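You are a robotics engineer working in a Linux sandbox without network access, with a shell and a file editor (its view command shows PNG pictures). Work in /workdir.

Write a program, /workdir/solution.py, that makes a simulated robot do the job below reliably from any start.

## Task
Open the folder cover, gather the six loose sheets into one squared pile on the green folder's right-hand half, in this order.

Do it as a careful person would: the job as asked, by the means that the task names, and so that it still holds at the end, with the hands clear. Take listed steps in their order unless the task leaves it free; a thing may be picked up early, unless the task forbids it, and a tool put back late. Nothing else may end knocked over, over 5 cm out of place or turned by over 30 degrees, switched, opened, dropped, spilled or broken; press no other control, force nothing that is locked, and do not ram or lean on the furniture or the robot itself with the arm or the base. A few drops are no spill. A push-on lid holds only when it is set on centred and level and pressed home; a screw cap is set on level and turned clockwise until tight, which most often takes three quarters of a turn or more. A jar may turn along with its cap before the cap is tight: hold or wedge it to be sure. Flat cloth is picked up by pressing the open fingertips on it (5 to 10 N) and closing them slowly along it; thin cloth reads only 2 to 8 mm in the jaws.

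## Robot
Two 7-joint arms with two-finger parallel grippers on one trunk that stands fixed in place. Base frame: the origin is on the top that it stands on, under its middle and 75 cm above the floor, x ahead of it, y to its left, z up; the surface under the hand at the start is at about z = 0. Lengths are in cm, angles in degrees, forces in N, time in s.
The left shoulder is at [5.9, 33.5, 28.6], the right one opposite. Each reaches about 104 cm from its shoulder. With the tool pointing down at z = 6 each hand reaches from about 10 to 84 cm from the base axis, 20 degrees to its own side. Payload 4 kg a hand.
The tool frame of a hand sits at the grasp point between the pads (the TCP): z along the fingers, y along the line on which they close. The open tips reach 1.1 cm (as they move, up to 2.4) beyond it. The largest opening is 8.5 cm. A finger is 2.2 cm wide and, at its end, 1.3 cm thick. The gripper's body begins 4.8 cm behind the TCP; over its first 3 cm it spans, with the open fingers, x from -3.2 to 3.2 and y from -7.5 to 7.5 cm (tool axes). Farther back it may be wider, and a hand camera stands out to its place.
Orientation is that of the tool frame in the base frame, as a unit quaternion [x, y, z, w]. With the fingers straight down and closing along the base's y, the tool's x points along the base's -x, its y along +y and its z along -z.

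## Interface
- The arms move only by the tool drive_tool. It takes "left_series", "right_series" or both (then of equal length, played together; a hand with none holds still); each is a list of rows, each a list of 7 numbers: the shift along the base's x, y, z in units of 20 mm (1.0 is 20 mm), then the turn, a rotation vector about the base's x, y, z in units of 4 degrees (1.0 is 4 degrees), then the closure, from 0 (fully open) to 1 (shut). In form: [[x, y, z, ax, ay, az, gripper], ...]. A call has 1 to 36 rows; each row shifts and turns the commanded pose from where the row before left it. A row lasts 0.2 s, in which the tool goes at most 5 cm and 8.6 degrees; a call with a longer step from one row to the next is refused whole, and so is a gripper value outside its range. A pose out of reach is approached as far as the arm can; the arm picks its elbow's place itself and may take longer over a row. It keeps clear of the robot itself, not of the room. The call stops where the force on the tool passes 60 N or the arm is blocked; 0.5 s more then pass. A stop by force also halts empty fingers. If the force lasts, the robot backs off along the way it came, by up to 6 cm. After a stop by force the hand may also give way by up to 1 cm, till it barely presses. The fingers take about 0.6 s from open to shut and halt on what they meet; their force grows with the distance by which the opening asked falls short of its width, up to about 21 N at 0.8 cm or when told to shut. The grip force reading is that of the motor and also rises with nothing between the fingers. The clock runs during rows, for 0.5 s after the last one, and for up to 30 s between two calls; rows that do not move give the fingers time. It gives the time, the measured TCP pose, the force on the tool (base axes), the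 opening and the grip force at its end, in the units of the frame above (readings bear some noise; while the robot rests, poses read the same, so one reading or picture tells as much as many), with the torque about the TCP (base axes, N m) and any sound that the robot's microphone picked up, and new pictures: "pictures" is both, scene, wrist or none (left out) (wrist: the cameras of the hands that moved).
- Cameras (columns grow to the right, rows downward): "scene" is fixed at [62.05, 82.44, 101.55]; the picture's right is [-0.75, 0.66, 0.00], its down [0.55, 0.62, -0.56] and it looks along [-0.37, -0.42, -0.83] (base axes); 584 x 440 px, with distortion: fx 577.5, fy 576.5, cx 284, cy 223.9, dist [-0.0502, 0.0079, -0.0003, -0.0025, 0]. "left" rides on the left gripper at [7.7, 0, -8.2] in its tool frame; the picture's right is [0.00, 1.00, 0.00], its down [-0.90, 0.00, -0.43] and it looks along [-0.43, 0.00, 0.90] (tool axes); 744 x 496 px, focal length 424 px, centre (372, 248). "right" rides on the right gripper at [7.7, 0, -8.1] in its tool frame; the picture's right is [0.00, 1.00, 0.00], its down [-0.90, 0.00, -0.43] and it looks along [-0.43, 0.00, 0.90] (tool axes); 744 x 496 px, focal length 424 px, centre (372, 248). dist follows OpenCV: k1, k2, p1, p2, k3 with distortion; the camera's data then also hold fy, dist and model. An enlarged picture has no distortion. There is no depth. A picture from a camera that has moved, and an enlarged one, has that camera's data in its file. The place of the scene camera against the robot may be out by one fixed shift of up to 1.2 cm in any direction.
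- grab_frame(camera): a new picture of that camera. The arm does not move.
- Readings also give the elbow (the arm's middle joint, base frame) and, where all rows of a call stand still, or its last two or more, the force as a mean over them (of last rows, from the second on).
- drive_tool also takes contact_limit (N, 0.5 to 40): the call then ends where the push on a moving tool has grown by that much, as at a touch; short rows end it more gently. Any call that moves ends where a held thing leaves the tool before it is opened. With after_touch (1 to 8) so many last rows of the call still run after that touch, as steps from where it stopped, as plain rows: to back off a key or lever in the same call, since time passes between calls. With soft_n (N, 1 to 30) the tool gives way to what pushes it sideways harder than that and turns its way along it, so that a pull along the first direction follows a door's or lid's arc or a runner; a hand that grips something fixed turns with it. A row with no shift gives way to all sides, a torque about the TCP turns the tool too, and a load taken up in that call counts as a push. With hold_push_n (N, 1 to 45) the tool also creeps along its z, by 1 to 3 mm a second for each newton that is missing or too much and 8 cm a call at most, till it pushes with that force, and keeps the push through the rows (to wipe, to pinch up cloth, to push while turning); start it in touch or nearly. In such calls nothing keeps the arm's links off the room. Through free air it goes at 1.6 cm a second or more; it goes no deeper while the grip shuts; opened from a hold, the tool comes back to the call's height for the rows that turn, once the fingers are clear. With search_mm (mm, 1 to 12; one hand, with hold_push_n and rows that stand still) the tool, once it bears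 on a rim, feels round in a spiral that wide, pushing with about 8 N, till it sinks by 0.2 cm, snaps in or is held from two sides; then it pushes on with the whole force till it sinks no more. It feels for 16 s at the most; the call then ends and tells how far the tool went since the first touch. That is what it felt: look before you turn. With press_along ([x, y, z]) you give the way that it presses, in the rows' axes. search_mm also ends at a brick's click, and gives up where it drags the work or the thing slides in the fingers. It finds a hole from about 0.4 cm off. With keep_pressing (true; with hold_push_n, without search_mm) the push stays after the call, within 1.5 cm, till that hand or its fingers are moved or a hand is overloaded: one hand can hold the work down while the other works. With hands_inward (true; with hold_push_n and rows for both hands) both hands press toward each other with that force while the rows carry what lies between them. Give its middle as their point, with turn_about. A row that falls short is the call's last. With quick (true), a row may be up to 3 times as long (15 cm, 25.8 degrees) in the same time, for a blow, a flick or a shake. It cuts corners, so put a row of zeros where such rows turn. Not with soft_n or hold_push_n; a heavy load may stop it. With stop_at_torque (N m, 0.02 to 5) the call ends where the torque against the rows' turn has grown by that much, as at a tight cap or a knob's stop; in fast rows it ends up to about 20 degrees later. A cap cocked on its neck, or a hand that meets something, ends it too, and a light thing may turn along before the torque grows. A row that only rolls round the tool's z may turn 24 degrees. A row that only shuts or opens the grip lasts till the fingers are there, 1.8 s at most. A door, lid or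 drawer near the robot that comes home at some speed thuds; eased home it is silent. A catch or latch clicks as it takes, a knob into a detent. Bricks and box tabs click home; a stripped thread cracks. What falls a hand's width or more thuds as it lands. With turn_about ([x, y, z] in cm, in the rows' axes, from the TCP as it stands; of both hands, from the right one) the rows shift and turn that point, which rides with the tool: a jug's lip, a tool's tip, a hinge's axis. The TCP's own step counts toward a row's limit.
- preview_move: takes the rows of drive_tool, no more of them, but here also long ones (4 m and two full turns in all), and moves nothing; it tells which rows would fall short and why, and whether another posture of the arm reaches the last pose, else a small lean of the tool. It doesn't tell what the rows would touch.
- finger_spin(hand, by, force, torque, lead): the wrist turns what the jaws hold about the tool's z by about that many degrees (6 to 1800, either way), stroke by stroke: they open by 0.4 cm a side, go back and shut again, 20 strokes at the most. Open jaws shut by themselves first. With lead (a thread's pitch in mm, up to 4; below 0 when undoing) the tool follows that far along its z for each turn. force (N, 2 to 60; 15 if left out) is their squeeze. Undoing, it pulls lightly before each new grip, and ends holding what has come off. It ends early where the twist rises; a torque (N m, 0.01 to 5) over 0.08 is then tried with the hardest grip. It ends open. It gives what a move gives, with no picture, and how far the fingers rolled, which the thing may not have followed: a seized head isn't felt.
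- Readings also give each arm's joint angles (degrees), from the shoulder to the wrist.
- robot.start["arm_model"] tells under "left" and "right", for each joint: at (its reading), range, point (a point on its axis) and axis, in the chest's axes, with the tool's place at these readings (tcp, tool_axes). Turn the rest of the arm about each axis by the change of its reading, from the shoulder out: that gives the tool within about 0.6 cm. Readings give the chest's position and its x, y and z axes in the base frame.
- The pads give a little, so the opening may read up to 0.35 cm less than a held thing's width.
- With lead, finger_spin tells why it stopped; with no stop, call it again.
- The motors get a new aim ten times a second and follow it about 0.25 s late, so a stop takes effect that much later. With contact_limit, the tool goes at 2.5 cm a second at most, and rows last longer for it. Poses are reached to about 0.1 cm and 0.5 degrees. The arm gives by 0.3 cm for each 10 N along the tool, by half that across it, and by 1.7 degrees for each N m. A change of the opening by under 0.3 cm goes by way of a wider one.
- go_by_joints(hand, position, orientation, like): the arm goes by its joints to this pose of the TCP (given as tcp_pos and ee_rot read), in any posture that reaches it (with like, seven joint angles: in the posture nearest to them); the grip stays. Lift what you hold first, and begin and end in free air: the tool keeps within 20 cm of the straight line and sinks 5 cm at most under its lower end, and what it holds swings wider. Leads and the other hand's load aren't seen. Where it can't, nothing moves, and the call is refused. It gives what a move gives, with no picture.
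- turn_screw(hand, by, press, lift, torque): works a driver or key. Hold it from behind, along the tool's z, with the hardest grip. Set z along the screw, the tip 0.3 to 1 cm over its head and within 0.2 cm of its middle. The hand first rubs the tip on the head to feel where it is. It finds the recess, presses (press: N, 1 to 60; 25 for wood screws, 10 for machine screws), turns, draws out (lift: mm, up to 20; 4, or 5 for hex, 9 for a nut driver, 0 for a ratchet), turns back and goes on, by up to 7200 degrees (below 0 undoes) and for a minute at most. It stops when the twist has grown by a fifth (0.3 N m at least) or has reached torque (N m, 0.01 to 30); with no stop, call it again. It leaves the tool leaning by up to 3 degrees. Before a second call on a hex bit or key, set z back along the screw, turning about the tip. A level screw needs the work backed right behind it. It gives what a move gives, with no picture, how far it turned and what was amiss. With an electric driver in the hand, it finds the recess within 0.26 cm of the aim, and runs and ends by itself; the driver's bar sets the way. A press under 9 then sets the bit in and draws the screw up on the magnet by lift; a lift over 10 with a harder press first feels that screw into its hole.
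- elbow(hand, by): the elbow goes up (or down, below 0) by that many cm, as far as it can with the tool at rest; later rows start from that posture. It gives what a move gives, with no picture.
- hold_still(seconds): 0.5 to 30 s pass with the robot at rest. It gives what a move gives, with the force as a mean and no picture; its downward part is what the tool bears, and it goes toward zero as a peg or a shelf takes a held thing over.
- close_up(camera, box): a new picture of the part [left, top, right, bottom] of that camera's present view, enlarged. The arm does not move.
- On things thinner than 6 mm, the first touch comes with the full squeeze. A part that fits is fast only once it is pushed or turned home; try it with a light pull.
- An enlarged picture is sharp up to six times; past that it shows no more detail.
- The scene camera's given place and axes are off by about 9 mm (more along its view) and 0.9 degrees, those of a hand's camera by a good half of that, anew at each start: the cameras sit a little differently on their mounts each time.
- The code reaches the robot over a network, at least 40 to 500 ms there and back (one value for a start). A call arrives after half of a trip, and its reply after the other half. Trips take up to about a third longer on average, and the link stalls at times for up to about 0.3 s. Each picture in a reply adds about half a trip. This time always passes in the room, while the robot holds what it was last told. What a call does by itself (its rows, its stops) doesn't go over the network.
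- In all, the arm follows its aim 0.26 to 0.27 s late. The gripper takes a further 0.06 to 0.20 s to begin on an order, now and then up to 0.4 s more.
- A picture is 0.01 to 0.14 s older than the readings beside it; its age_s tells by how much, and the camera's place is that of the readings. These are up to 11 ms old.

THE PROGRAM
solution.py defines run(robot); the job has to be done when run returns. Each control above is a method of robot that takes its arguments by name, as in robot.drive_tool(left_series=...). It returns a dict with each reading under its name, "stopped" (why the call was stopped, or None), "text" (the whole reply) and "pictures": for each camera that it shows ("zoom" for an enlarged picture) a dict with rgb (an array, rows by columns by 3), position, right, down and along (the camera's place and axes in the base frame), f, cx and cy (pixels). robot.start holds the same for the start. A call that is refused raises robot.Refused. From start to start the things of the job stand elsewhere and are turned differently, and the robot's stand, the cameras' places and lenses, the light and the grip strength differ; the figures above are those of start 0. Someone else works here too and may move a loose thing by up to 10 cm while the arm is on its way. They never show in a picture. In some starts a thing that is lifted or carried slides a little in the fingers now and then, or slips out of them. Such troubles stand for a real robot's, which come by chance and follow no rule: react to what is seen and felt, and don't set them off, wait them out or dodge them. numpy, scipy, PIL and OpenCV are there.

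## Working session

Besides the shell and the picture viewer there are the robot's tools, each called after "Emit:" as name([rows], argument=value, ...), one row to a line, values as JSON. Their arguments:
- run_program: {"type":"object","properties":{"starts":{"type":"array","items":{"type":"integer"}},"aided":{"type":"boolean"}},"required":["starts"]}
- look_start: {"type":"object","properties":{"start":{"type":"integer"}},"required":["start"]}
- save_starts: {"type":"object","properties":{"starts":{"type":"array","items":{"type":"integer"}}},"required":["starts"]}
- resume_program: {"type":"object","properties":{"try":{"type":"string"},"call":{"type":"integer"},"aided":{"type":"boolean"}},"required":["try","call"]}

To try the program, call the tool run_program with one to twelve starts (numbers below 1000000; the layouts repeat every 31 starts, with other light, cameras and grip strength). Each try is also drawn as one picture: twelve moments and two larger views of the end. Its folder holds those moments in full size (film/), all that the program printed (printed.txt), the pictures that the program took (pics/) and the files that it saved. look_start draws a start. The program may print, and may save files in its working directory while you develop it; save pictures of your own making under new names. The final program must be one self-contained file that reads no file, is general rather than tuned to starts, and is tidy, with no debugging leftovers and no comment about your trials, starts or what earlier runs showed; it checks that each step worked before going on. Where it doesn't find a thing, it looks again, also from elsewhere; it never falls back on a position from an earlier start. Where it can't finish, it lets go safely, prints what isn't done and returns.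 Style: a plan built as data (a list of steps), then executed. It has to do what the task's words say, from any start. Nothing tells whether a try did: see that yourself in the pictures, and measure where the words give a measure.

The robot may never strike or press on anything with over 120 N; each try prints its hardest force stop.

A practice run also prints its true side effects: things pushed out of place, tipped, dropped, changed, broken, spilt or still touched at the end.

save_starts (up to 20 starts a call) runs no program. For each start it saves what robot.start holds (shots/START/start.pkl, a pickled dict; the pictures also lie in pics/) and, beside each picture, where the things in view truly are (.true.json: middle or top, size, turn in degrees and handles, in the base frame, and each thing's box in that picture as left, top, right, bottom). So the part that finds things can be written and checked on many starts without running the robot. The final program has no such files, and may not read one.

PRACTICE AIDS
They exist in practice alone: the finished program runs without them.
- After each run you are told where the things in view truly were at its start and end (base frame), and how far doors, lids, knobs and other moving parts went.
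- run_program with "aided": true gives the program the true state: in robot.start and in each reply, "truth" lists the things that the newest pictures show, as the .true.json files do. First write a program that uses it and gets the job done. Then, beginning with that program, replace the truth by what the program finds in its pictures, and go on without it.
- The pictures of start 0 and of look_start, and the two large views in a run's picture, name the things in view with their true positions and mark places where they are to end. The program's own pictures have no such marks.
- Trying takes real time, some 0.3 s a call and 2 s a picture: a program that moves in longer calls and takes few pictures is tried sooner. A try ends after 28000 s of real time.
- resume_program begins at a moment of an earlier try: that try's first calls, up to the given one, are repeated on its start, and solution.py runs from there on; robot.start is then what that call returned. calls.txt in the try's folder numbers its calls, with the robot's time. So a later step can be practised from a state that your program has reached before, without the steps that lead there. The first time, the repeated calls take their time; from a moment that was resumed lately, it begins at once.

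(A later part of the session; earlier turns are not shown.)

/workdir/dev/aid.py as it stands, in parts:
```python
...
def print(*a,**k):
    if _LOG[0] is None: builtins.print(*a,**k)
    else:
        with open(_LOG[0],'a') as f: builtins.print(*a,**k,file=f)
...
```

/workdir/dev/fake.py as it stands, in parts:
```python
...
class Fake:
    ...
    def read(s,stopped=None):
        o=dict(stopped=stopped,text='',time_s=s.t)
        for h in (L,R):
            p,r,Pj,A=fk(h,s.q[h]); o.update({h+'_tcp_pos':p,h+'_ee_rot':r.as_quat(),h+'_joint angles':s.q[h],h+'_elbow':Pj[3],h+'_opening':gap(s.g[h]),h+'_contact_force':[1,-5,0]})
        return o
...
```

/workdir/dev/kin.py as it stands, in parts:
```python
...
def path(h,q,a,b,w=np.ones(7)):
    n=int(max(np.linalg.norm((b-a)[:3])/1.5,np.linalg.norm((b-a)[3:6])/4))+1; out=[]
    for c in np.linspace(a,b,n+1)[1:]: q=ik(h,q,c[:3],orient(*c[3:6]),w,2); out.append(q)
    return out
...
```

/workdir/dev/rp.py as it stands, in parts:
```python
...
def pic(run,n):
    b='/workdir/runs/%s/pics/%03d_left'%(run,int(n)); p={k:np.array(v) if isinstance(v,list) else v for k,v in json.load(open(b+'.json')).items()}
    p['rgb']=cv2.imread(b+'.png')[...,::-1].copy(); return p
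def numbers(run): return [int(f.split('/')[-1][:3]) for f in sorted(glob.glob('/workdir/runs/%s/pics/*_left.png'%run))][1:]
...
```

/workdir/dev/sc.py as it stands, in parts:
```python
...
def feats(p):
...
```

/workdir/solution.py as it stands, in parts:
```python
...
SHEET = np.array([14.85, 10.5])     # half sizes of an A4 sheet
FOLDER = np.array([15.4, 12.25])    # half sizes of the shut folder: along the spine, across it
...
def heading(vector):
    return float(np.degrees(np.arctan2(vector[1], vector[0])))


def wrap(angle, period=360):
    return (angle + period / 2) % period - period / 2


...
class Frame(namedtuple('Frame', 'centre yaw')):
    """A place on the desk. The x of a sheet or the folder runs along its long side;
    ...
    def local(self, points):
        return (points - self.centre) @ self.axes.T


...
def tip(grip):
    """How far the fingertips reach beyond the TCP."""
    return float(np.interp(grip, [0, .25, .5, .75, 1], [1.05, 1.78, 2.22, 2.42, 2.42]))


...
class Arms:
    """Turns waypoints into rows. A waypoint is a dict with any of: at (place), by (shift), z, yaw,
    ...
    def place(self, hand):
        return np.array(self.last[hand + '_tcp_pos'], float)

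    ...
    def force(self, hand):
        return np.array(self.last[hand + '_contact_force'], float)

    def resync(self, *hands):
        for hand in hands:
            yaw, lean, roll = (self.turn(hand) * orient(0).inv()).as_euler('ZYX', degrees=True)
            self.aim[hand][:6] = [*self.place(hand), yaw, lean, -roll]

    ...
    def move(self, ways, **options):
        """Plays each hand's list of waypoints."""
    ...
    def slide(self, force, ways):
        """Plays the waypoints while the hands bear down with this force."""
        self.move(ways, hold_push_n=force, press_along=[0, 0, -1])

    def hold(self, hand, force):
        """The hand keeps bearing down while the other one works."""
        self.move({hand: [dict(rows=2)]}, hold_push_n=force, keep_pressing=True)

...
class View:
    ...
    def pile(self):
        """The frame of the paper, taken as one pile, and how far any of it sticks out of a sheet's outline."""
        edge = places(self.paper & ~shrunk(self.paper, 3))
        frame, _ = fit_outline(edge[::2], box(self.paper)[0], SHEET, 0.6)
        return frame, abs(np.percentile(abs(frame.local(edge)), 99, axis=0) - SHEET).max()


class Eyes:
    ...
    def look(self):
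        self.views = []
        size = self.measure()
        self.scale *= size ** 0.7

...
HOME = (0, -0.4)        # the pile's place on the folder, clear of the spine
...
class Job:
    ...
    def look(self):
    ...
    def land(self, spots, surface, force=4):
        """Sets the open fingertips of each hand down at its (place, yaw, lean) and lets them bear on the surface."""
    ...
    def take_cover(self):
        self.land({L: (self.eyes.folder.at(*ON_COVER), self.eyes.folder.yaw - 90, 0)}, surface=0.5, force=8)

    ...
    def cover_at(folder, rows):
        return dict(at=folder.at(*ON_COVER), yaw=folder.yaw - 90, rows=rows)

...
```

View /workdir/dev/v.png

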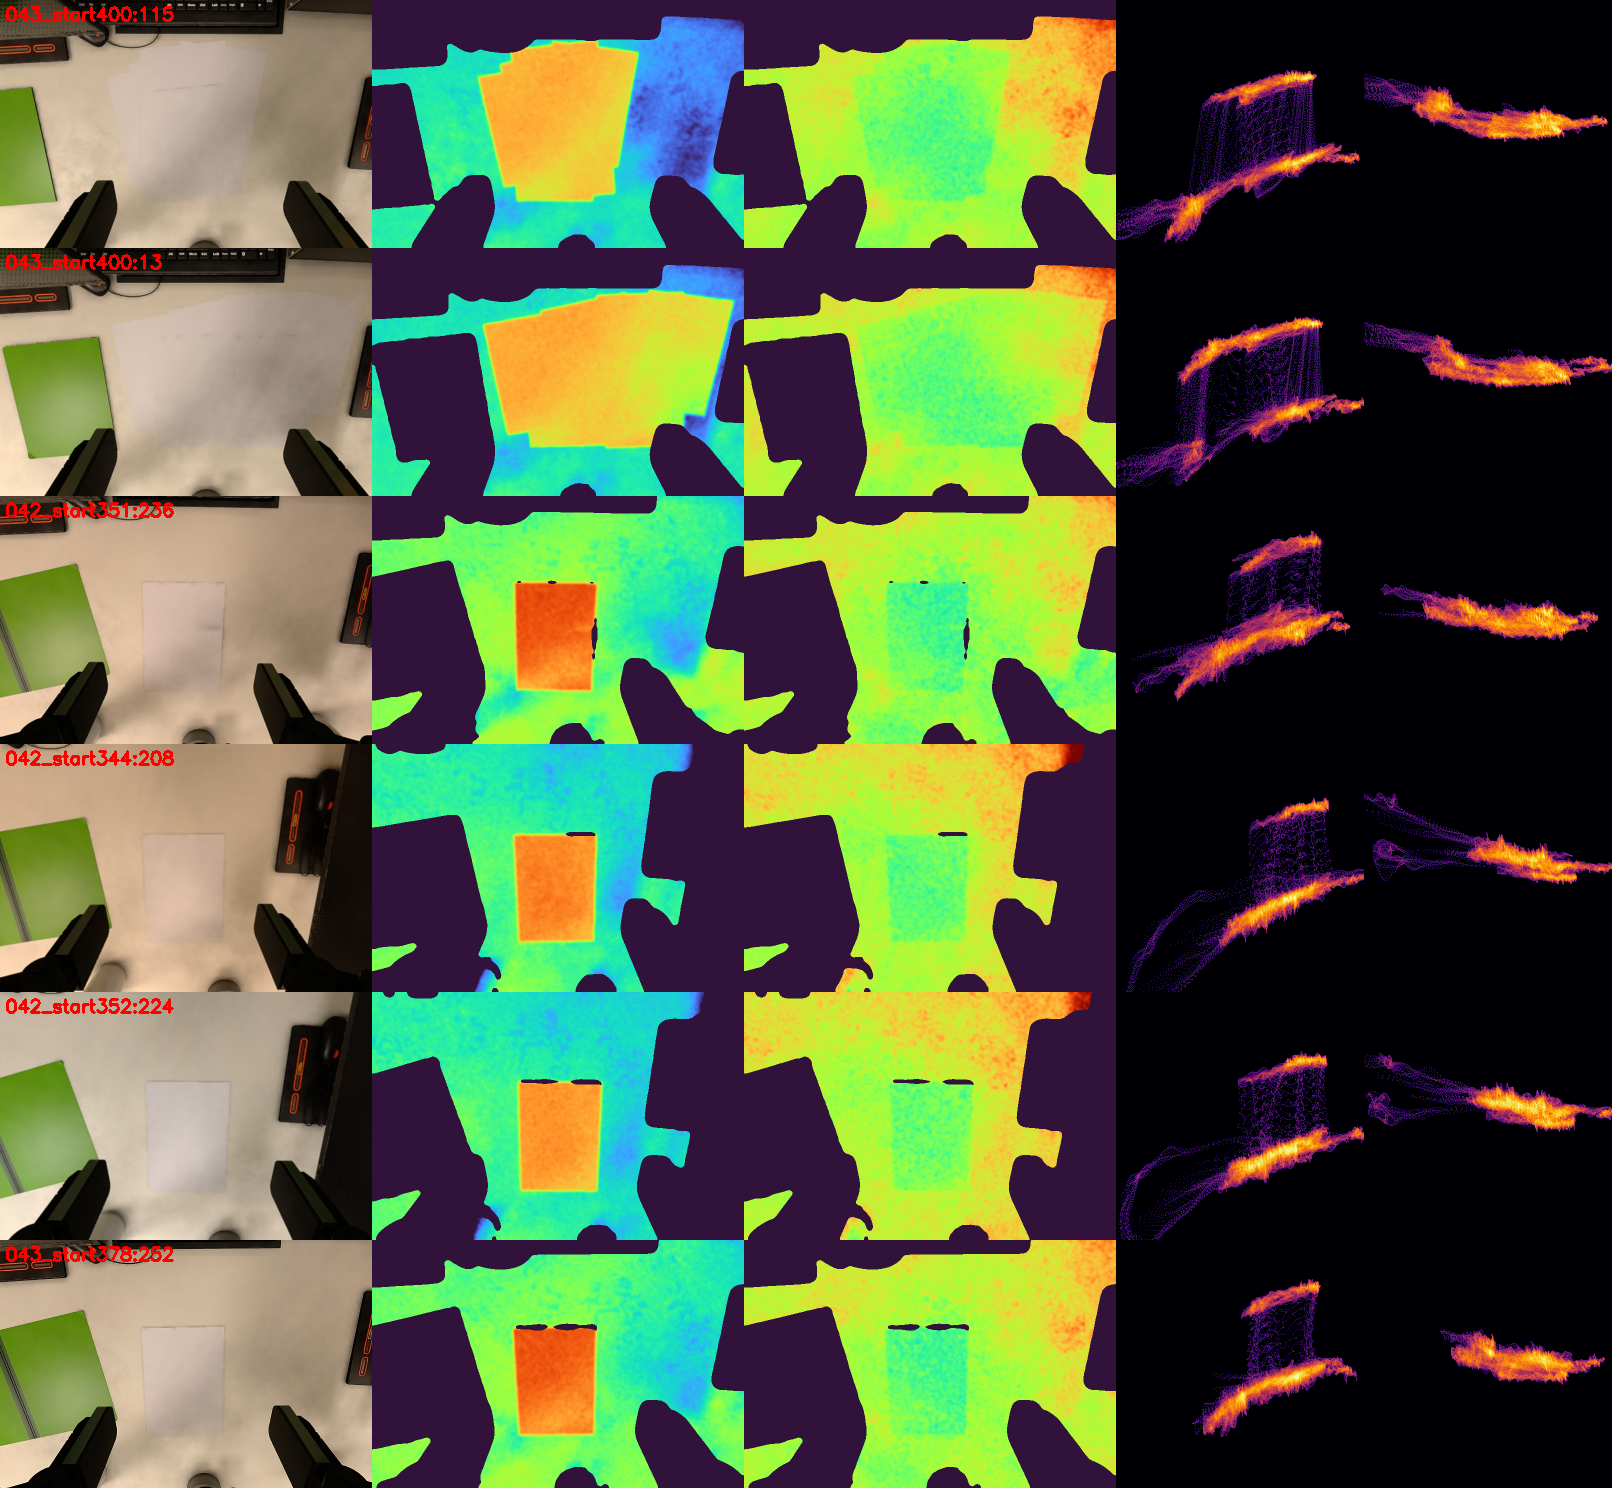

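```bash
cd /workdir; nproc; cat > dev/slope.py <<'E'
exec(open('/workdir/dev/sc.py').read().split("if __name__")[0])
from multiprocessing import Pool
import os
cv2.setNumThreads(1)
def one(a):
    run,n=a; s,b,r,g=feats(pic(run,n))
    if s.sum()<5000: return None
    b,g=b[s][::7],g[s][::7]
    k=0.13
    t=b-k*g; d=np.median(t[t<np.percentile(t,15)+0.04]); lab=t>d+0.04
    for _ in range(4):
        A=np.c_[g,np.ones_like(g),lab]; c=np.linalg.lstsq(A,b,rcond=None)[0]
        if lab.mean()<0.02: break
        lab=b-c[0]*g-c[1]>c[2]/2
    out=[c[0],c[2],lab.mean(),c[1]+(k-c[0])*0-d]
    for k in (0,0.1,0.13,0.16):
        t=b-k*g; d=np.median(t[t<np.percentile(t,15)+0.04])
        out+=[np.percentile(t[~lab],98)-d, (np.percentile(t[lab],3)-d) if lab.mean()>0.05 else np.nan]
    return run,n,out
if __name__=='__main__':
    jobs=[(os.path.basename(d),n) for d in sorted(glob.glob('/workdir/runs/04[23]_*')+glob.glob('/workdir/runs/038_*')) if os.path.isdir(d+'/pics') for n in numbers(os.path.basename(d))[::2]]
    res=[r for r in Pool(4).map(one,jobs) if r]
    np.set_printoptions(precision=3)
    for run in sorted({r[0] for r in res}):
        o=np.array([r[2] for r in res if r[0]==run]); ok=o[:,2]>0.05
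        print(run,len(o),'slope',np.percentile(o[ok,0],[0,50,100]),'gap',np.percentile(o[ok,1],[0,50]),'| desk hi / paper lo',' '.join('%.3f/%.3f'%(np.nanmax(o[:,i]),np.nanmin(o[:,i+1])) for i in (4,6,8,10)))
E
time python dev/slope.py 2>&1 | tail -40
```

```text
2
Traceback (most recent call last):
  File "/workdir/dev/slope.py", line 1, in <module>
    exec(open('/workdir/dev/sc.py').read().split("if __name__")[0])
    ~~~~^^^^^^^^^^^^^^^^^^^^^^^^^^^^^^^^^^^^^^^^^^^^^^^^^^^^^^^^^^^
  File "<string>", line 3
    exec(open('/workdir/dev/rp.py').read().split("
                                                 ^
SyntaxError: unterminated string literal (detected at line 3)
real	0m0.089s
user	0m0.061s
sys	0m0.021s
```

```bash
cd /workdir; sed -i "1s/.*/exec(open('\/workdir\/dev\/sc.py').read().rsplit('if __name__',1)[0])/" dev/slope.py; sed -i 's/Pool(4)/Pool(2)/' dev/slope.py; time python dev/slope.py 2>&1 | tail -40
```

```text
042_start344 16 slope [0.088 0.138 0.169] gap [0.075 0.082] | desk hi / paper lo 0.025/0.015 0.023/0.031 0.026/0.038 0.027/0.044
042_start346 16 slope [0.06  0.1   0.133] gap [0.077 0.082] | desk hi / paper lo 0.022/0.047 0.026/0.046 0.027/0.052 0.033/0.057
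042_start350 15 slope [0.086 0.132 0.195] gap [0.073 0.079] | desk hi / paper lo 0.020/-0.008 0.017/0.019 0.021/0.027 0.026/0.036
042_start351 16 slope [0.097 0.144 0.207] gap [0.07  0.081] | desk hi / paper lo 0.027/0.026 0.023/0.046 0.024/0.048 0.029/0.051
042_start352 18 slope [0.061 0.1   0.133] gap [0.075 0.082] | desk hi / paper lo 0.026/0.043 0.024/0.042 0.025/0.046 0.029/0.053
042_start353 17 slope [0.043 0.111 0.142] gap [0.074 0.08 ] | desk hi / paper lo 0.019/0.011 0.024/0.044 0.029/0.050 0.034/0.053
042_start354 16 slope [0.118 0.145 0.239] gap [0.074 0.08 ] | desk hi / paper lo 0.021/-0.011 0.016/0.013 0.019/0.020 0.023/0.027
042_start355 18 slope [0.073 0.131 0.156] gap [0.076 0.084] | desk hi / paper lo 0.022/0.024 0.023/0.041 0.024/0.046 0.025/0.050
042_start357 15 slope [0.084 0.139 0.206] gap [0.07  0.079] | desk hi / paper lo 0.018/0.023 0.016/0.038 0.019/0.040 0.024/0.044
042_start368 16 slope [0.091 0.102 0.161] gap [0.073 0.078] | desk hi / paper lo 0.019/0.039 0.019/0.041 0.024/0.044 0.029/0.048
043_start372 16 slope [0.039 0.094 0.132] gap [0.074 0.082] | desk hi / paper lo 0.023/0.035 0.024/0.044 0.027/0.046 0.032/0.051
043_start373 34 slope [0.071 0.133 0.16 ] gap [0.076 0.082] | desk hi / paper lo 0.025/0.051 0.023/0.046 0.026/0.045 0.028/0.047
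043_start378 17 slope [0.112 0.13  0.228] gap [0.074 0.081] | desk hi / paper lo 0.021/-0.001 0.015/0.019 0.018/0.025 0.023/0.032
043_start387 17 slope [0.095 0.11  0.18 ] gap [0.075 0.081] | desk hi / paper lo 0.023/0.058 0.017/0.058 0.016/0.057 0.021/0.054
043_start389 16 slope [0.033 0.078 0.098] gap [0.078 0.082] | desk hi / paper lo 0.018/0.052 0.023/0.056 0.028/0.056 0.035/0.054
043_start390 16 slope [0.078 0.124 0.145] gap [0.076 0.08 ] | desk hi / paper lo 0.026/0.046 0.022/0.043 0.024/0.051 0.029/0.055
043_start394 25 slope [0.074 0.114 0.132] gap [0.075 0.079] | desk hi / paper lo 0.019/0.021 0.024/0.047 0.029/0.053 0.036/0.055
043_start395 15 slope [0.061 0.123 0.145] gap [0.076 0.083] | desk hi / paper lo 0.021/0.045 0.023/0.043 0.026/0.047 0.032/0.053
043_start396 16 slope [0.041 0.069 0.09 ] gap [0.077 0.081] | desk hi / paper lo 0.021/0.051 0.025/0.052 0.029/0.052 0.034/0.051
043_start397 16 slope [0.053 0.116 0.164] gap [0.072 0.081] | desk hi / paper lo 0.023/0.014 0.022/0.039 0.025/0.044 0.030/0.049
043_start400 8 slope [0.096 0.124 0.189] gap [0.084 0.088] | desk hi / paper lo 0.050/0.012 0.023/0.064 0.026/0.069 0.036/0.069
043_start401 26 slope [0.062 0.112 0.137] gap [0.075 0.081] | desk hi / paper lo 0.021/0.019 0.025/0.042 0.031/0.047 0.036/0.053
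real	0m26.599s
user	0m43.111s
sys	0m5.036s
```

```bash
cd /workdir; for r in 394 401 373; do echo $r; python dev/rp.py 043_start$r 190:620 -q | grep -v 'y[456][0-9] F' | cut -c1-120; done
```

```text
394
226 y12 F(33.5 47.0 a-170.0 shut 1.020) P(31.5 12.2 a1.5 o0.17) x16.2..46.5 y1.4..23.1
243 y11 F(33.6 47.2 a-170.4 shut 1.022) P(31.4 24.0 a1.4 o0.32) x16.2..46.6 y13.1..35.1
245 y23 F(33.5 46.5 a10.5 open 1.000) P(31.2 24.1 a1.5 o0.28) x16.0..46.4 y13.2..35.2
265 y37 F(35.8 29.9 a1.3 open 1.000) P(31.3 24.1 a1.5 o0.09) x16.2..46.4 y13.5..35.0
268 y23 F(35.8 30.2 a1.2 open 1.000) P(31.3 24.0 a1.2 o0.19) x16.2..46.6 y13.2..34.9
284 y37 F(35.8 29.7 a1.2 open 1.000) P(32.3 25.4 a2.8 o4.57) x16.2..50.8 y13.9..40.5
286 y23 F(35.8 29.8 a1.0 open 1.000) P(35.1 29.8 a0.6 o5.95) x16.2..50.8 y13.1..40.4
301 y36 F(35.7 34.5 a4.7 open 1.000) P(33.5 11.1 a4.6 o4.32) x14.4..49.0 y-1.6..25.8
303 y26 F(35.6 34.8 a4.6 open 1.000) P(33.2 14.3 a1.0 o4.25) x14.1..48.8 y-0.8..25.8
305 y11 F(35.6 34.0 a4.9 open 1.000) P(30.3 10.6 a5.0 o4.80) x13.9..49.0 y-1.9..25.6
322 y11 F(32.7 45.9 a13.8 shut 1.019) P(30.2 10.3 a4.9 o4.72) x13.9..48.9 y-2.1..25.4
345 y10 F(32.8 45.9 a13.7 shut 1.019) P(32.7 12.1 a1.3 o4.07) x13.6..48.4 y1.0..23.0
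381 y11 F(32.7 45.9 a-166.3 shut 1.018) P(31.4 11.7 a0.0 o0.16) x16.4..46.2 y1.1..22.4
397 y11 F(32.6 46.2 a13.2 shut 1.022) P(31.5 21.9 a0.6 o1.04) x16.5..46.5 y11.8..33.5
399 y22 F(32.8 45.5 a13.9 open 1.000) P(31.4 22.7 a0.3 o0.26) x16.5..46.5 y12.0..33.5
419 y36 F(36.4 28.6 a0.1 open 1.000) P(31.6 22.9 a0.1 o0.30) x16.8..46.6 y12.0..33.1
421 y22 F(36.3 28.7 a0.1 open 1.000) P(31.5 22.5 a-0.1 o0.16) x16.5..46.6 y11.8..33.2
437 y36 F(36.4 28.5 a0.4 open 1.000) P(36.3 28.6 a0.1 o0.22) x21.4..51.2 y17.9..39.2
439 y22 F(36.3 28.6 a0.4 open 1.000) P(36.4 28.5 a0.4 o0.29) x21.4..51.4 y17.8..39.2
401
201 y11 F(33.3 46.8 a-168.4 shut 1.005) P(32.0 11.7 a0.2 o0.23) x17.2..46.6 y1.1..22.0
217 y11 F(31.8 44.6 a-167.2 shut 1.000) P(32.1 11.5 a0.2 o0.25) x17.4..46.6 y1.1..22.0
232 y11 F(34.2 48.3 a102.6 shut 1.000) P(30.8 22.0 a0.2 o0.24) x16.1..45.5 y11.4..32.9
234 y22 F(31.9 44.8 a12.8 open 1.000) P(30.7 22.2 a0.3 o0.24) x16.0..45.4 y11.9..33.1
255 y35 F(35.0 28.0 a-0.0 open 1.000) P(30.7 23.2 a0.2 o0.34) x16.1..45.4 y12.2..33.1
257 y22 F(35.1 27.8 a-0.2 open 1.000) P(30.8 22.5 a-0.0 o0.28) x16.2..45.5 y11.9..32.9
273 y35 F(35.3 51.8 a-179.9 shut 0.986) P(35.4 24.2 a0.1 o4.14) x20.8..50.1 y13.0..39.0
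277 y22 F(35.2 51.7 a179.8 shut 0.992) P(35.3 23.7 a0.5 o4.40) x20.5..50.0 y12.5..38.8
297 y25 F(34.9 32.1 a3.1 open 1.000) P(32.3 13.3 a-0.3 o3.79) x17.8..47.0 y-1.0..24.5
299 y11 F(35.0 27.2 a2.5 open 1.000) P(32.2 12.9 a-0.2 o4.11) x17.4..46.9 y-1.6..24.2
318 y11 F(33.1 44.5 a13.5 shut 0.982) P(31.9 9.9 a0.9 o4.07) x17.0..46.5 y-1.6..24.2
341 y11 F(33.3 44.4 a13.3 shut 0.983) P(32.0 11.4 a0.3 o0.10) x17.2..46.6 y0.9..21.9
376 y11 F(33.3 44.4 a-166.5 shut 0.980) P(32.2 11.5 a0.6 o0.13) x17.4..46.9 y1.0..22.0
392 y11 F(32.8 44.3 a-166.6 shut 1.000) P(31.8 21.5 a1.0 o0.15) x17.1..46.5 y11.0..32.4
394 y21 F(33.1 44.6 a13.7 open 1.000) P(32.0 21.8 a0.6 o0.17) x17.2..46.8 y11.2..32.6
414 y35 F(36.5 27.4 a0.4 open 1.000) P(32.0 22.1 a0.7 o0.29) x17.4..46.6 y11.8..32.5
416 y21 F(36.3 27.3 a0.4 open 1.000) P(31.9 21.8 a0.6 o0.17) x17.2..46.6 y11.4..32.2
432 y35 F(36.4 27.6 a0.5 open 1.000) P(36.7 27.5 a0.2 o0.21) x22.0..51.4 y17.0..38.1
434 y21 F(36.4 27.3 a0.4 open 1.000) P(36.8 27.1 a0.9 o0.14) x22.0..51.5 y16.6..37.9
373
198 y11 F(34.0 46.1 a-167.9 shut 1.010) P(32.4 11.1 a-0.5 o0.06) x17.6..47.1 y0.6..21.8
215 y11 F(34.0 46.0 a-167.9 shut 1.009) P(32.1 21.9 a0.3 o0.79) x17.2..46.9 y12.0..33.4
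217 y23 F(34.1 45.6 a12.0 open 1.000) P(32.3 22.7 a-0.3 o0.14) x17.5..47.1 y12.1..33.4
238 y36 F(37.0 28.3 a0.2 open 1.000) P(32.1 22.8 a-0.2 o0.12) x17.4..46.8 y12.2..33.2
240 y22 F(37.2 28.2 a0.1 open 1.000) P(32.1 22.5 a-0.2 o0.20) x17.2..46.9 y12.1..33.2
256 y36 F(37.0 51.6 a-179.6 shut 1.011) P(37.3 24.3 a2.2 o4.57) x22.2..52.2 y12.6..39.0
261 y22 F(37.2 51.2 a-179.5 shut 1.013) P(37.5 27.3 a0.6 o4.56) x22.5..52.5 y12.1..38.8
280 y25 F(36.8 32.8 a3.5 open 1.000) P(32.5 14.6 a-0.2 o5.27) x17.2..47.6 y-1.1..24.6
282 y11 F(36.7 32.6 a3.5 open 1.000) P(32.5 10.0 a3.2 o4.48) x17.2..47.8 y-2.0..24.4
301 y11 F(33.8 45.1 a13.3 shut 1.010) P(32.3 9.9 a3.1 o4.43) x17.0..47.5 y-2.0..24.2
325 y11 F(34.0 44.9 a13.5 shut 1.007) P(31.7 11.1 a-0.1 o0.17) x16.9..46.6 y0.4..21.5
342 y11 F(33.9 45.0 a13.5 shut 1.009) P(32.1 21.1 a0.4 o1.00) x17.1..47.0 y11.1..32.8
344 y22 F(34.0 44.6 a13.7 open 1.000) P(32.2 22.1 a0.2 o0.22) x17.2..47.0 y11.4..32.9
364 y35 F(36.7 28.3 a-0.1 open 1.000) P(31.8 22.4 a-0.1 o0.07) x17.1..46.8 y11.9..33.0
366 y22 F(36.9 28.0 a-0.1 open 1.000) P(32.1 22.0 a-0.1 o0.20) x17.2..46.9 y11.4..32.8
382 y36 F(37.0 52.0 a-179.9 shut 0.989) P(37.0 22.9 a-0.7 o5.39) x22.1..51.9 y11.5..38.6
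386 y22 F(37.0 51.8 a-179.9 shut 0.991) P(37.0 27.1 a0.2 o5.42) x22.0..51.8 y11.2..38.4
405 y25 F(36.6 32.7 a3.3 open 1.000) P(32.4 15.0 a0.3 o5.90) x17.5..47.1 y-1.5..25.4
407 y11 F(36.5 32.5 a3.1 open 1.000) P(32.4 9.5 a-0.0 o5.03) x17.5..47.2 y-1.8..25.0
426 y11 F(33.9 44.8 a12.9 shut 1.008) P(32.5 13.6 a0.3 o5.07) x17.6..47.2 y-1.9..24.9
449 y11 F(33.8 44.8 a13.2 shut 1.009) P(32.5 10.2 a-4.5 o0.85) x16.6..47.8 y-2.0..21.1
485 y9 F(33.9 45.0 a-167.1 shut 1.011) P(32.5 11.2 a-0.2 o0.10) x17.8..47.2 y0.5..21.6
501 y11 F(33.9 44.8 a13.1 shut 1.007) P(32.2 20.8 a0.3 o0.54) x17.4..46.9 y10.9..32.0
503 y22 F(33.7 44.2 a13.3 open 1.000) P(32.0 21.3 a0.3 o0.18) x17.1..46.8 y10.9..32.1
523 y35 F(36.6 27.2 a0.3 open 1.000) P(31.9 22.1 a-0.4 o0.47) x17.1..46.6 y11.1..32.1
525 y22 F(36.5 27.3 a0.2 open 1.000) P(31.9 21.6 a-0.2 o0.12) x17.0..46.6 y11.0..32.1
541 y35 F(36.7 27.3 a0.6 open 1.000) P(36.8 27.2 a0.3 o0.20) x22.1..51.5 y16.9..37.8
543 y21 F(36.7 27.3 a0.4 open 1.000) P(36.7 27.4 a0.3 o0.14) x22.0..51.5 y16.8..37.8
```

```bash
cd /workdir; cat > dev/mont.py <<'E'
# python dev/mont.py run:n ... : contrast-stretched crops -> dev/v.png
import sys,cv2,numpy as np
ims=[]
for a in sys.argv[1:]:
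    run,n=a.split(':'); im=cv2.imread('/workdir/runs/%s/pics/%03d_left.png'%(run,int(n))).astype(float)
    im=im/np.percentile(im.reshape(-1,3),85,axis=0)
    im=np.clip((im-0.3)*270,0,255).astype(np.uint8)[70:420,150:590].copy(); cv2.putText(im,a[9:],(5,20),0,.6,(0,0,255),2); ims.append(im)
while len(ims)%4: ims.append(ims[0]*0)
cv2.imwrite('/workdir/dev/v.png',np.vstack([np.hstack(ims[i:i+4]) for i in range(0,len(ims),4)]))
E
python dev/mont.py 043_start394:268 043_start394:286 043_start401:257 043_start401:277 043_start373:240 043_start373:261 043_start373:366 043_start373:386
```

```text
(no output)
```

View /workdir/dev/v.png

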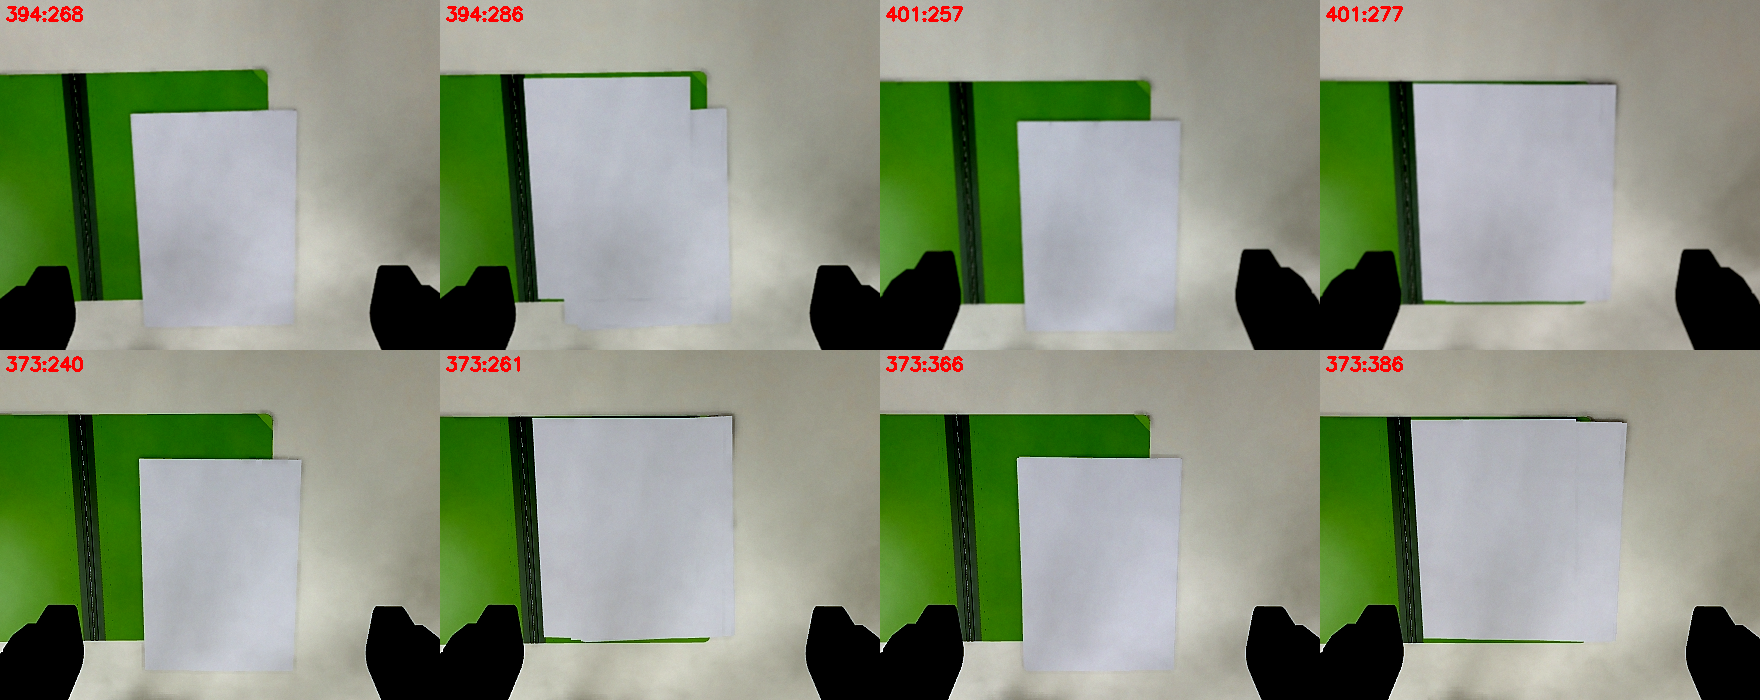

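```bash
cd /workdir; cat dev/wrap.py; ls dev; grep -n grab_frame runs/043_start373/calls.txt | sed -n '18,40p' | tr '\n' ';'; echo; ls runs/043_start373/pics | grep left.png | tr '\n' ' '; echo; sed -n '200,232p' runs/043_start373/calls.txt | tr '\n' ';'
```

```text
for _f in ('p1_arms','p2_eyes','p3_job','aid2','spy'): exec(compile(open('/workdir/dev/%s.py'%_f).read(),_f,'exec'))
aid.py
aid2.py
at.py
check.py
chk0.py
chk1.py
chroma.py
cl.py
counter
ends042.png
ev0.py
ev1.py
ev2.py
ev3.py
ev4.py
ev5.py
ev6.py
exp1.py
fake.py
jc.py
joints0.txt
joints1.txt
joints2.txt
joints3.txt
joints4.txt
joints5.txt
joints6.txt
joints7.txt
joints8.txt
joints9.txt
jp.sh
keep37
kin.py
lg.sh
log0.txt
log1.txt
log10.txt
log11.txt
log2.txt
log3.txt
log4.txt
log5.txt
log6.txt
log7.txt
log8.txt
log9.txt
logx.txt
looks
lv.py
mont.py
motion.py
old
p1_arms.py
p2_eyes.py
p3_job.py
pics
rp.py
sc.py
slope.py
spy.py
sub.py
sum.sh
t1.py
t2.py
tab.py
truth_eyes.py
v.png
v1.png
v2.png
v351.png
v351z.png
work.py
wrap.py
128:128 363.1 s grab_frame;130:130 366.8 s grab_frame;163:163 454.1 s grab_frame;165:165 458.4 s grab_frame;179:179 493.4 s grab_frame;181:181 495.3 s grab_frame;183:183 498.4 s grab_frame;198:198 541.0 s grab_frame;200:200 543.3 s grab_frame;202:202 545.7 s grab_frame;217:217 587.9 s grab_frame;219:219 590.5 s grab_frame;221:221 593.5 s grab_frame;235:235 636.2 s grab_frame;237:237 638.0 s grab_frame;239:239 640.6 s grab_frame;241:241 643.2 s grab_frame;255:255 685.4 s grab_frame;257:257 687.3 s grab_frame;259:259 691.0 s grab_frame;281:281 757.6 s grab_frame;283:283 762.0 s grab_frame;297:297 794.8 s grab_frame;
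000_left.png 008_left.png 010_left.png 013_left.png 015_left.png 027_left.png 029_left.png 045_left.png 048_left.png 065_left.png 067_left.png 081_left.png 083_left.png 086_left.png 113_left.png 116_left.png 131_left.png 133_left.png 159_left.png 161_left.png 198_left.png 200_left.png 215_left.png 217_left.png 219_left.png 236_left.png 238_left.png 240_left.png 256_left.png 258_left.png 261_left.png 276_left.png 278_left.png 280_left.png 282_left.png 297_left.png 299_left.png 301_left.png 325_left.png 327_left.png 342_left.png 344_left.png 346_left.png 362_left.png 364_left.png 366_left.png 382_left.png 384_left.png 386_left.png 401_left.png 403_left.png 405_left.png 407_left.png 422_left.png 424_left.png 426_left.png 449_left.png 451_left.png 485_left.png 487_left.png 501_left.png 503_left.png 505_left.png 521_left.png 523_left.png 525_left.png 541_left.png 543_left.png 
200 543.3 s grab_frame;201 545.5 s drive_tool;202 545.7 s grab_frame;203 549.5 s drive_tool;204 550.4 s drive_tool;205 552.7 s drive_tool;206 554.6 s drive_tool;207 555.7 s drive_tool;208 562.2 s go_by_joints;209 563.3 s drive_tool;210 565.6 s drive_tool;211 567.5 s drive_tool;212 573.7 s drive_tool;213 574.9 s drive_tool;214 581.3 s go_by_joints;215 586.4 s go_by_joints;216 587.6 s drive_tool;217 587.9 s grab_frame;218 590.3 s drive_tool;219 590.5 s grab_frame;220 593.4 s drive_tool;221 593.5 s grab_frame;222 597.4 s drive_tool;223 598.3 s drive_tool;224 600.8 s drive_tool;225 602.6 s drive_tool;226 609.6 s go_by_joints;227 610.5 s drive_tool;228 612.7 s drive_tool;229 614.6 s drive_tool;230 620.1 s drive_tool;231 621.4 s drive_tool;232 629.6 s go_by_joints;
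```

```bash
cd /workdir; cat > dev/exp2.py <<'E'
for _f in ('p1_arms','p2_eyes','p3_job'): exec(compile(open('/workdir/dev/%s.py'%_f).read(),_f,'exec'))
np.set_printoptions(precision=2,suppress=True,linewidth=200)
def sheets(robot,tag):
    seen={}
    for cam in ('scene',):
        r=robot.grab_frame(camera=cam)
        t=r['truth']
        t=t if isinstance(t,list) else t.get('things',t)
        print(tag,[(x['name'][:5],x.get('middle')) for x in t if x['name'] in('sheet of paper','green folder')])
exec(open('/workdir/dev/exp2b.py').read())
E
cat > dev/exp2b.py <<'E'
def run(robot):
    a=Arms(robot); a.aim[R][2]-=0.12
    print(a.place(R),a.force(R),a.place(L),a.force(L))
    a.slide(4,{R:[dict(rows=2),dict(by=[0,5.3],rows=12)]})
    print(a.place(R),a.force(R),a.last['text'][:200])
    sheets(robot,'y')
    a.slide(4,{R:[dict(by=[5.3,0],rows=11),{}]})
    print(a.place(R),a.force(R))
    sheets(robot,'x')
E
cp dev/exp2.py solution.py; cat dev/aid2.py | head -30
```

```text
import builtins,fcntl,pickle
_LOG=[None]
def print(*a,**k):
    if _LOG[0] is None: builtins.print(*a,**k)
    else:
        with open(_LOG[0],'a') as f: builtins.print(*a,**k,file=f)
def ticket(name='counter'):
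    with open('/workdir/dev/'+name,'a+') as f:
        fcntl.flock(f,fcntl.LOCK_EX); f.seek(0); n=len(f.read()); f.write('x')
    return n
def setlog(k): builtins.print('log',k); _LOG[0]='/workdir/dev/log%s.txt'%k; open(_LOG[0],'w').close()
np.set_printoptions(precision=2,suppress=True,linewidth=200)
```

Emit:
resume_program(try="043_start373", call=211, aided=true)

```text
start 373: the program ran to its end; ended at 577 s after 5 calls; force stops 0; side effects: folder cover is still touched; sheet is still touched; sheet is still touched; picture: runs/044_start373/film.png
truly, at the start (base frame, cm): folder cover middle [23.6, 63.9, 0.4], turned to -0.3 degrees (shut 0.0, open 180.0); sheet of paper middle [47.8, 36.5, 0.0]; sheet of paper middle [51.6, 21.7, 0.0]; sheet of paper middle [52.9, 0.3, 0.0]; sheet of paper middle [53.2, 10.4, 0.1]; sheet of paper middle [43.0, 28.5, 0.1]; sheet of paper middle [42.9, 7.8, 0.1]; green folder middle [23.1, 63.7, 0.3], turned -163.0 degrees; right monitor screen middle [47.0, -19.8, 25.2], turned to 1.6 degrees (shut 0.0, open 12.0); right monitor dimmer key middle [29.7, -16.9, 11.8], slid to -0.0 (shut 0.0, open 0.2); right monitor brighter key middle [27.5, -16.8, 11.7], slid to -0.0 (shut 0.0, open 0.2); right monitor power key middle [24.9, -16.7, 11.6], slid to -0.0 (shut 0.0, open 0.2)
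truly, at the end (base frame, cm): folder cover middle [36.9, 52.1, 0.3], turned to 179.0 degrees (shut 0.0, open 180.0); sheet of paper middle [37.1, 28.6, 0.1]; sheet of paper middle [37.1, 28.2, 0.2]; sheet of paper middle [37.1, 28.5, 0.2]; sheet of paper middle [37.1, 28.6, 0.2]; sheet of paper middle [37.0, 28.5, 0.3]; sheet of paper middle [37.1, 28.2, 0.3]; green folder middle [37.2, 28.1, 0.3], turned -89.0 degrees; left mouse right button middle [69.0, 52.6, 2.2], slid to -0.0 (shut 0.0, open 0.1); left mouse wheel middle [70.0, 51.3, 1.9], turned to 0.0 degrees (shut 0.0, open 360.0); left mouse left button middle [71.6, 51.0, 2.2], slid to -0.0 (shut 0.0, open 0.1); left computer mouse middle [71.8, 54.0, 1.6], turned -123.0 degrees; left mouse cord middle [73.7, 38.2, -3.6]; space key middle [75.1, 41.1, 4.1], slid to -0.0 (shut 0.0, open 0.3); alt key middle [75.1, 48.1, 4.1], slid to -0.0 (shut 0.0, open 0.3); fn key middle [75.1, 50.5, 4.1], slid to -0.0 (shut 0.0, open 0.3)
truly, parts that move: folder cover turns from 0 (shut) to 180 (open) degrees: -0.3 at the start, -0.3 to -0.3 on the way, -0.3 at the end; right monitor screen turns from 0 (shut) to 12 (open) degrees: 1.6 at the start, 1.6 to 1.6 on the way, 1.6 at the end; right monitor dimmer key slides from 0 (shut) to 2 (open) mm: -0 at the start, -0 to -0 on the way, -0 at the end; right monitor brighter key slides from 0 (shut) to 2 (open) mm: -0 at the start, -0 to -0 on the way, -0 at the end; right monitor power key slides from 0 (shut) to 2 (open) mm: -0 at the start, -0 to -0 on the way, -0 at the end; left monitor power key slides from 0 (shut) to 2 (open) mm: -0 at the start, -0 to -0 on the way, -0 at the end; left monitor brighter key slides from 0 (shut) to 2 (open) mm: -0 at the start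, -0 to -0 on the way, -0 at the end; left monitor screen turns from 0 (shut) to 12 (open) degrees: 0 at the start, 0 to 0 on the way, 0 at the end
[29.67 19.78  1.43] [-0.7 -1.3  3.8] [39.95 43.69  1.28] [-1.7  0.1 12. ]
[29.77 25.09  1.43] [-0.7 -1.   4.9] time_s: 573.2
left_tcp_pos: [39.95, 43.69, 1.28]
left_ee_rot: [0.705, 0.709, 0.0, -0.002]
left_contact_force: [-1.2, -0.9, 13.5]
left_still pressing with: 12
left_ft_torque: [0.13, 0.14, 0.03]
left_op
y [('sheet', None), ('sheet', None), ('sheet', None), ('sheet', None), ('sheet', None), ('sheet', None), ('green', None)]
[34.91 25.07  1.26] [-0.3  0.5  3.8]
x [('sheet', None), ('sheet', None), ('sheet', None), ('sheet', None), ('sheet', None), ('sheet', None), ('green', None)]
```

```bash
cd /workdir; cat > dev/exp2b.py <<'E'
def run(robot):
    print(robot.start['text'])
    r=robot.grab_frame(camera='scene'); t=r['truth']
    print([x for x in t if x['name']=='sheet of paper'])
    r=robot.grab_frame(camera='right')
E
```

```text
(no output)
```

Emit:
resume_program(try="043_start373", call=212, aided=true)

```text
start 373: the program ran to its end; ended at 575 s after 2 calls; force stops 0; side effects: folder cover is still touched; sheet is still touched; sheet is still touched; picture: runs/045_start373/film.png
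truly, at the start (base frame, cm): folder cover middle [23.6, 63.9, 0.4], turned to -0.3 degrees (shut 0.0, open 180.0); sheet of paper middle [47.8, 36.5, 0.0]; sheet of paper middle [51.6, 21.7, 0.0]; sheet of paper middle [52.9, 0.3, 0.0]; sheet of paper middle [53.2, 10.4, 0.1]; sheet of paper middle [43.0, 28.5, 0.1]; sheet of paper middle [42.9, 7.8, 0.1]; green folder middle [23.1, 63.7, 0.3], turned -163.0 degrees; right monitor screen middle [47.0, -19.8, 25.2], turned to 1.6 degrees (shut 0.0, open 12.0); right monitor dimmer key middle [29.7, -16.9, 11.8], slid to -0.0 (shut 0.0, open 0.2); right monitor brighter key middle [27.5, -16.8, 11.7], slid to -0.0 (shut 0.0, open 0.2); right monitor power key middle [24.9, -16.7, 11.6], slid to -0.0 (shut 0.0, open 0.2)
truly, at the end (base frame, cm): folder cover middle [36.9, 52.1, 0.3], turned to 179.0 degrees (shut 0.0, open 180.0); sheet of paper middle [37.3, 29.1, 0.1]; sheet of paper middle [37.4, 29.0, 0.2]; sheet of paper middle [37.2, 29.0, 0.3]; sheet of paper middle [37.3, 28.6, 0.3]; green folder middle [37.2, 28.1, 0.3], turned -89.0 degrees; left mouse right button middle [69.0, 52.6, 2.2], slid to -0.0 (shut 0.0, open 0.1); left computer mouse middle [71.8, 54.0, 1.6], turned -123.0 degrees; left mouse cord middle [73.7, 38.2, -3.6]; keyboard middle [78.5, 32.8, 2.3], turned -90.0 degrees; letter t key middle [80.6, 42.7, 2.7], slid to -0.0 (shut 0.0, open 0.3); letter y key middle [80.6, 40.8, 2.7], slid to -0.0 (shut 0.0, open 0.3); letter u key middle [80.6, 38.9, 2.7], slid to -0.0 (shut 0.0, open 0.3); letter i key middle [80.6, 37.0, 2.7], slid to -0.0 (shut 0.0, open 0.3); letter o key middle [80.6, 35.1, 2.7], slid to -0.0 (shut 0.0, open 0.3); letter p key middle [80.6, 33.3, 2.7], slid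 to -0.0 (shut 0.0, open 0.3)
truly, parts that move: folder cover turns from 0 (shut) to 180 (open) degrees: -0.3 at the start, -0.3 to -0.3 on the way, -0.3 at the end; right monitor screen turns from 0 (shut) to 12 (open) degrees: 1.6 at the start, 1.6 to 1.6 on the way, 1.6 at the end; right monitor dimmer key slides from 0 (shut) to 2 (open) mm: -0 at the start, -0 to -0 on the way, -0 at the end; right monitor brighter key slides from 0 (shut) to 2 (open) mm: -0 at the start, -0 to -0 on the way, -0 at the end; right monitor power key slides from 0 (shut) to 2 (open) mm: -0 at the start, -0 to -0 on the way, -0 at the end; folder cover turns from 0 (shut) to 180 (open) degrees: 179 at the start, 179 to 179 on the way, 179 at the end; left mouse right button slides from 0 (shut) to 1 (open) mm: -0 at the start, -0 to -0 on the way, -0 at the end; letter t key slides from 0 (shut) to 3 (open) mm: -0 at the start, -0 to -0 on the way, -0 at the end
time_s: 574.6
left_tcp_pos: [39.96, 43.69, 1.28]
left_ee_rot: [0.705, 0.709, 0.0, -0.002]
left_contact_force: [-1.2, 0.1, 12.3]
left_still pressing with: 12
left_ft_torque: [0.1, 0.13, 0.0]
left_opening: 8.55
left_grasp_force: 0.6
left_joint angles: [-19.6, 37.6, -2.7, 123.9, 5.3, 18.6, -77.9]
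left_elbow: [29.68, 42.39, 61.63]
right_tcp_pos: [35.06, 25.57, 1.36]
right_ee_rot: [0.708, 0.707, 0.004, -0.003]
right_contact_force: [-0.8, 0.6, 3.3]
right_ft_torque: [0.0, 0.07, -0.07]
right_opening: 8.51
right_grasp_force: 1.2
right_joint angles: [-104.9, -67.2, -143.2, 54.7, -37.0, 67.4, 46.9]
right_elbow: [14.39, 5.11, 44.63]
right joints allow a turn about the tool's z of: [230.0, -140.0]
chest position: [-0.05, -0.02, 28.63]
chest axes: [[1.0, 0.0, 0.0002], [0.0, 1.0, 0.0002], [-0.0002, -0.0002, 1.0]]
[{'name': 'sheet of paper', 'centre': [37.3, 29.1, 0.1], 'corners': [[52.5, 19.0, 0.1], [51.9, 40.0, 0.1], [22.2, 39.2, 0.1], [22.8, 18.2, 0.1]], 'top_z': 0.2}, {'name': 'sheet of paper', 'centre': [37.4, 29.0, 0.2], 'corners': [[52.4, 18.8, 0.2], [52.0, 39.8, 0.2], [22.3, 39.3, 0.2], [22.7, 18.3, 0.2]], 'top_z': 0.3}, {'name': 'sheet of paper', 'centre': [37.2, 29.0, 0.3], 'corners': [[52.1, 18.5, 0.3], [52.1, 39.5, 0.3], [22.4, 39.4, 0.3], [22.4, 18.4, 0.3]], 'top_z': 0.4}, {'name': 'sheet of paper', 'centre': [37.3, 28.6, 0.3], 'corners': [[52.3, 18.4, 0.3], [52.0, 39.4, 0.3], [22.3, 38.9, 0.3], [22.6, 17.9, 0.3]], 'top_z': 0.4}]
```

```bash
cd /workdir; ls runs/045_start373/pics; python - <<'E'
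import cv2,numpy as np,glob
ps=sorted(glob.glob('runs/045_start373/pics/*.png'))[-2:]
ims=[cv2.imread(p) for p in ps]
ims=[np.clip(i*(220/np.percentile(i,90)),0,255).astype(np.uint8) for i in ims]
ims=[cv2.resize(i,(int(i.shape[1]*496/i.shape[0]),496)) for i in ims]
cv2.imwrite('dev/v.png',np.hstack(ims))
E
```

```text
255_scene.json
255_scene.png
256_right.json
256_right.png
```

View /workdir/dev/v.png

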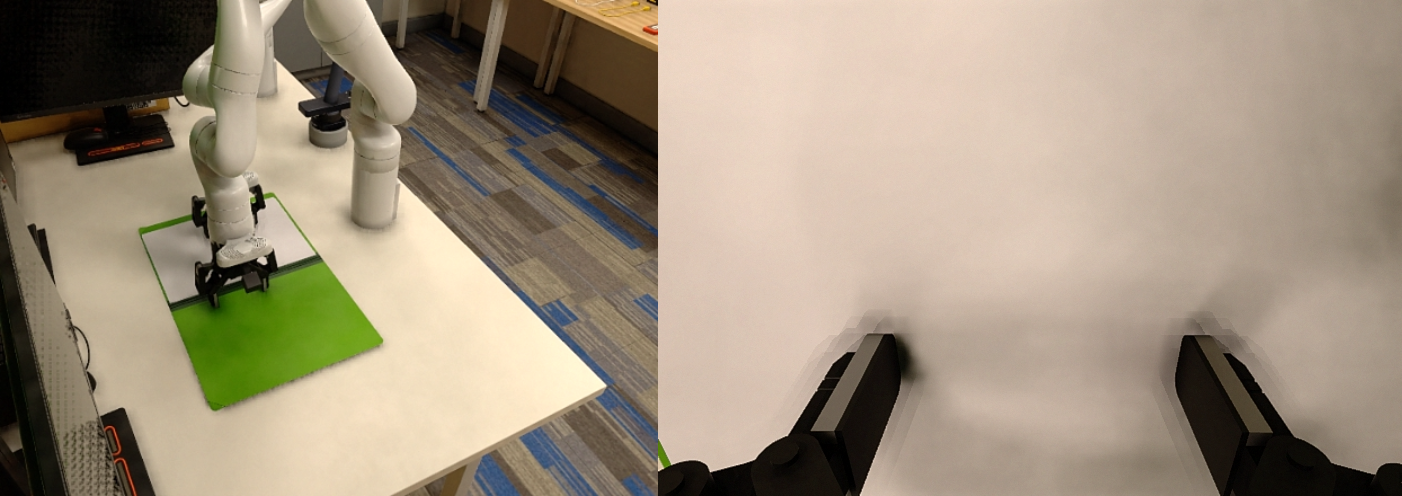

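```bash
cd /workdir; cat > dev/exp2.py <<'E'
for _f in ('p1_arms','p2_eyes','p3_job'): exec(compile(open('/workdir/dev/%s.py'%_f).read(),_f,'exec'))
np.set_printoptions(precision=2,suppress=True,linewidth=200)
def log(*a):
    with open('/workdir/dev/logx.txt','a') as f: print(*a,file=f)
open('/workdir/dev/logx.txt','w').close()
def truth(robot,cam='scene'):
    t=robot.grab_frame(camera=cam)['truth']
    sh=[]
    for x in t:
        if x['name']=='sheet of paper':
            c=np.array(x['corners']); d=c[0]-c[3]+c[1]-c[2]
            sh.append([*c[:,:2].mean(0),x['centre'][2],wrap(heading(d),180),x['top_z']])
    fo=[x for x in t if x['name']=='green folder']
    return np.array(sh),fo
exec(open('/workdir/dev/exp2b.py').read())
E
cat > dev/exp2b.py <<'E'
def run(robot):
    job=Job(robot); a=job.arms; e=job.eyes; e.open=True; job.pile_spot=np.array([32,11.]); e.expected=dict(paper=22.,green=36.)
    job.look()
    sh,fo=truth(robot); log(sh,fo)
    folder=e.folder; pile=e.pile; log(folder,pile)
    rng=np.random.default_rng(1)
    job.take_cover()
    for k in range(14):
        over=rng.uniform(3.6,5.2); inset=rng.uniform(3.8,5)
        start,end=folder.at(*-FOLDER),pile.at(inset-SHEET[0],over-SHEET[1])
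        job.land({R:(pile.at(-3,1.4-SHEET[1]),pile.yaw-90,0)},surface=0.3,force=8) if k==0 else reland(a,pile.at(-3,1.4-SHEET[1]),0.3,8)
        a.hold(R,10)
        def at(p,n): return job.cover_at(Frame(Frame(p,pile.yaw).at(*FOLDER),pile.yaw),n)
        a.slide(10,{L:[at(end+[0,7],8),at(end,8),{}]})
        folder=Frame(Frame(end,pile.yaw).at(*FOLDER),pile.yaw)
        a.hold(L,12)
        grab=np.array([-2,-2.5]); x,y=folder.local(pile.centre)-HOME
        reland(a,pile.at(*grab),0.55,4)
        z0=a.place(R)[2]
        a.slide(4,{R:[dict(rows=2),dict(at=folder.at(*grab+HOME+[x,0]),rows=12),dict(at=folder.at(*grab+HOME),rows=11),{}]})
        z1=a.place(R)[2]
        sh,fo=truth(robot)
        log(k,'over %.1f inset %.1f z %.2f %.2f'%(over,inset,z0,z1),' '.join('(%.1f %.1f z%.1f a%.1f)'%tuple(s[:4]) for s in sh))
        if np.ptp(sh[:,:2],axis=0).max()>2: log('SPLIT'); return
        a.slide(4,{R:[dict(at=folder.at(*grab+HOME+[x,0]),rows=9),dict(at=pile.at(*grab),rows=9),{}]})
def reland(a,place,surface,force):
    a.resync(R)
    a.move({R:[dict(by=[0,0,1.5],rows=2),dict(at=place,rows=3),dict(z=tip(0)+surface+0.5,rows=2)]})
    a.slide(force,{R:[dict(rows=6)]})
E
cp dev/exp2.py solution.py
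```

```text
(no output)
```

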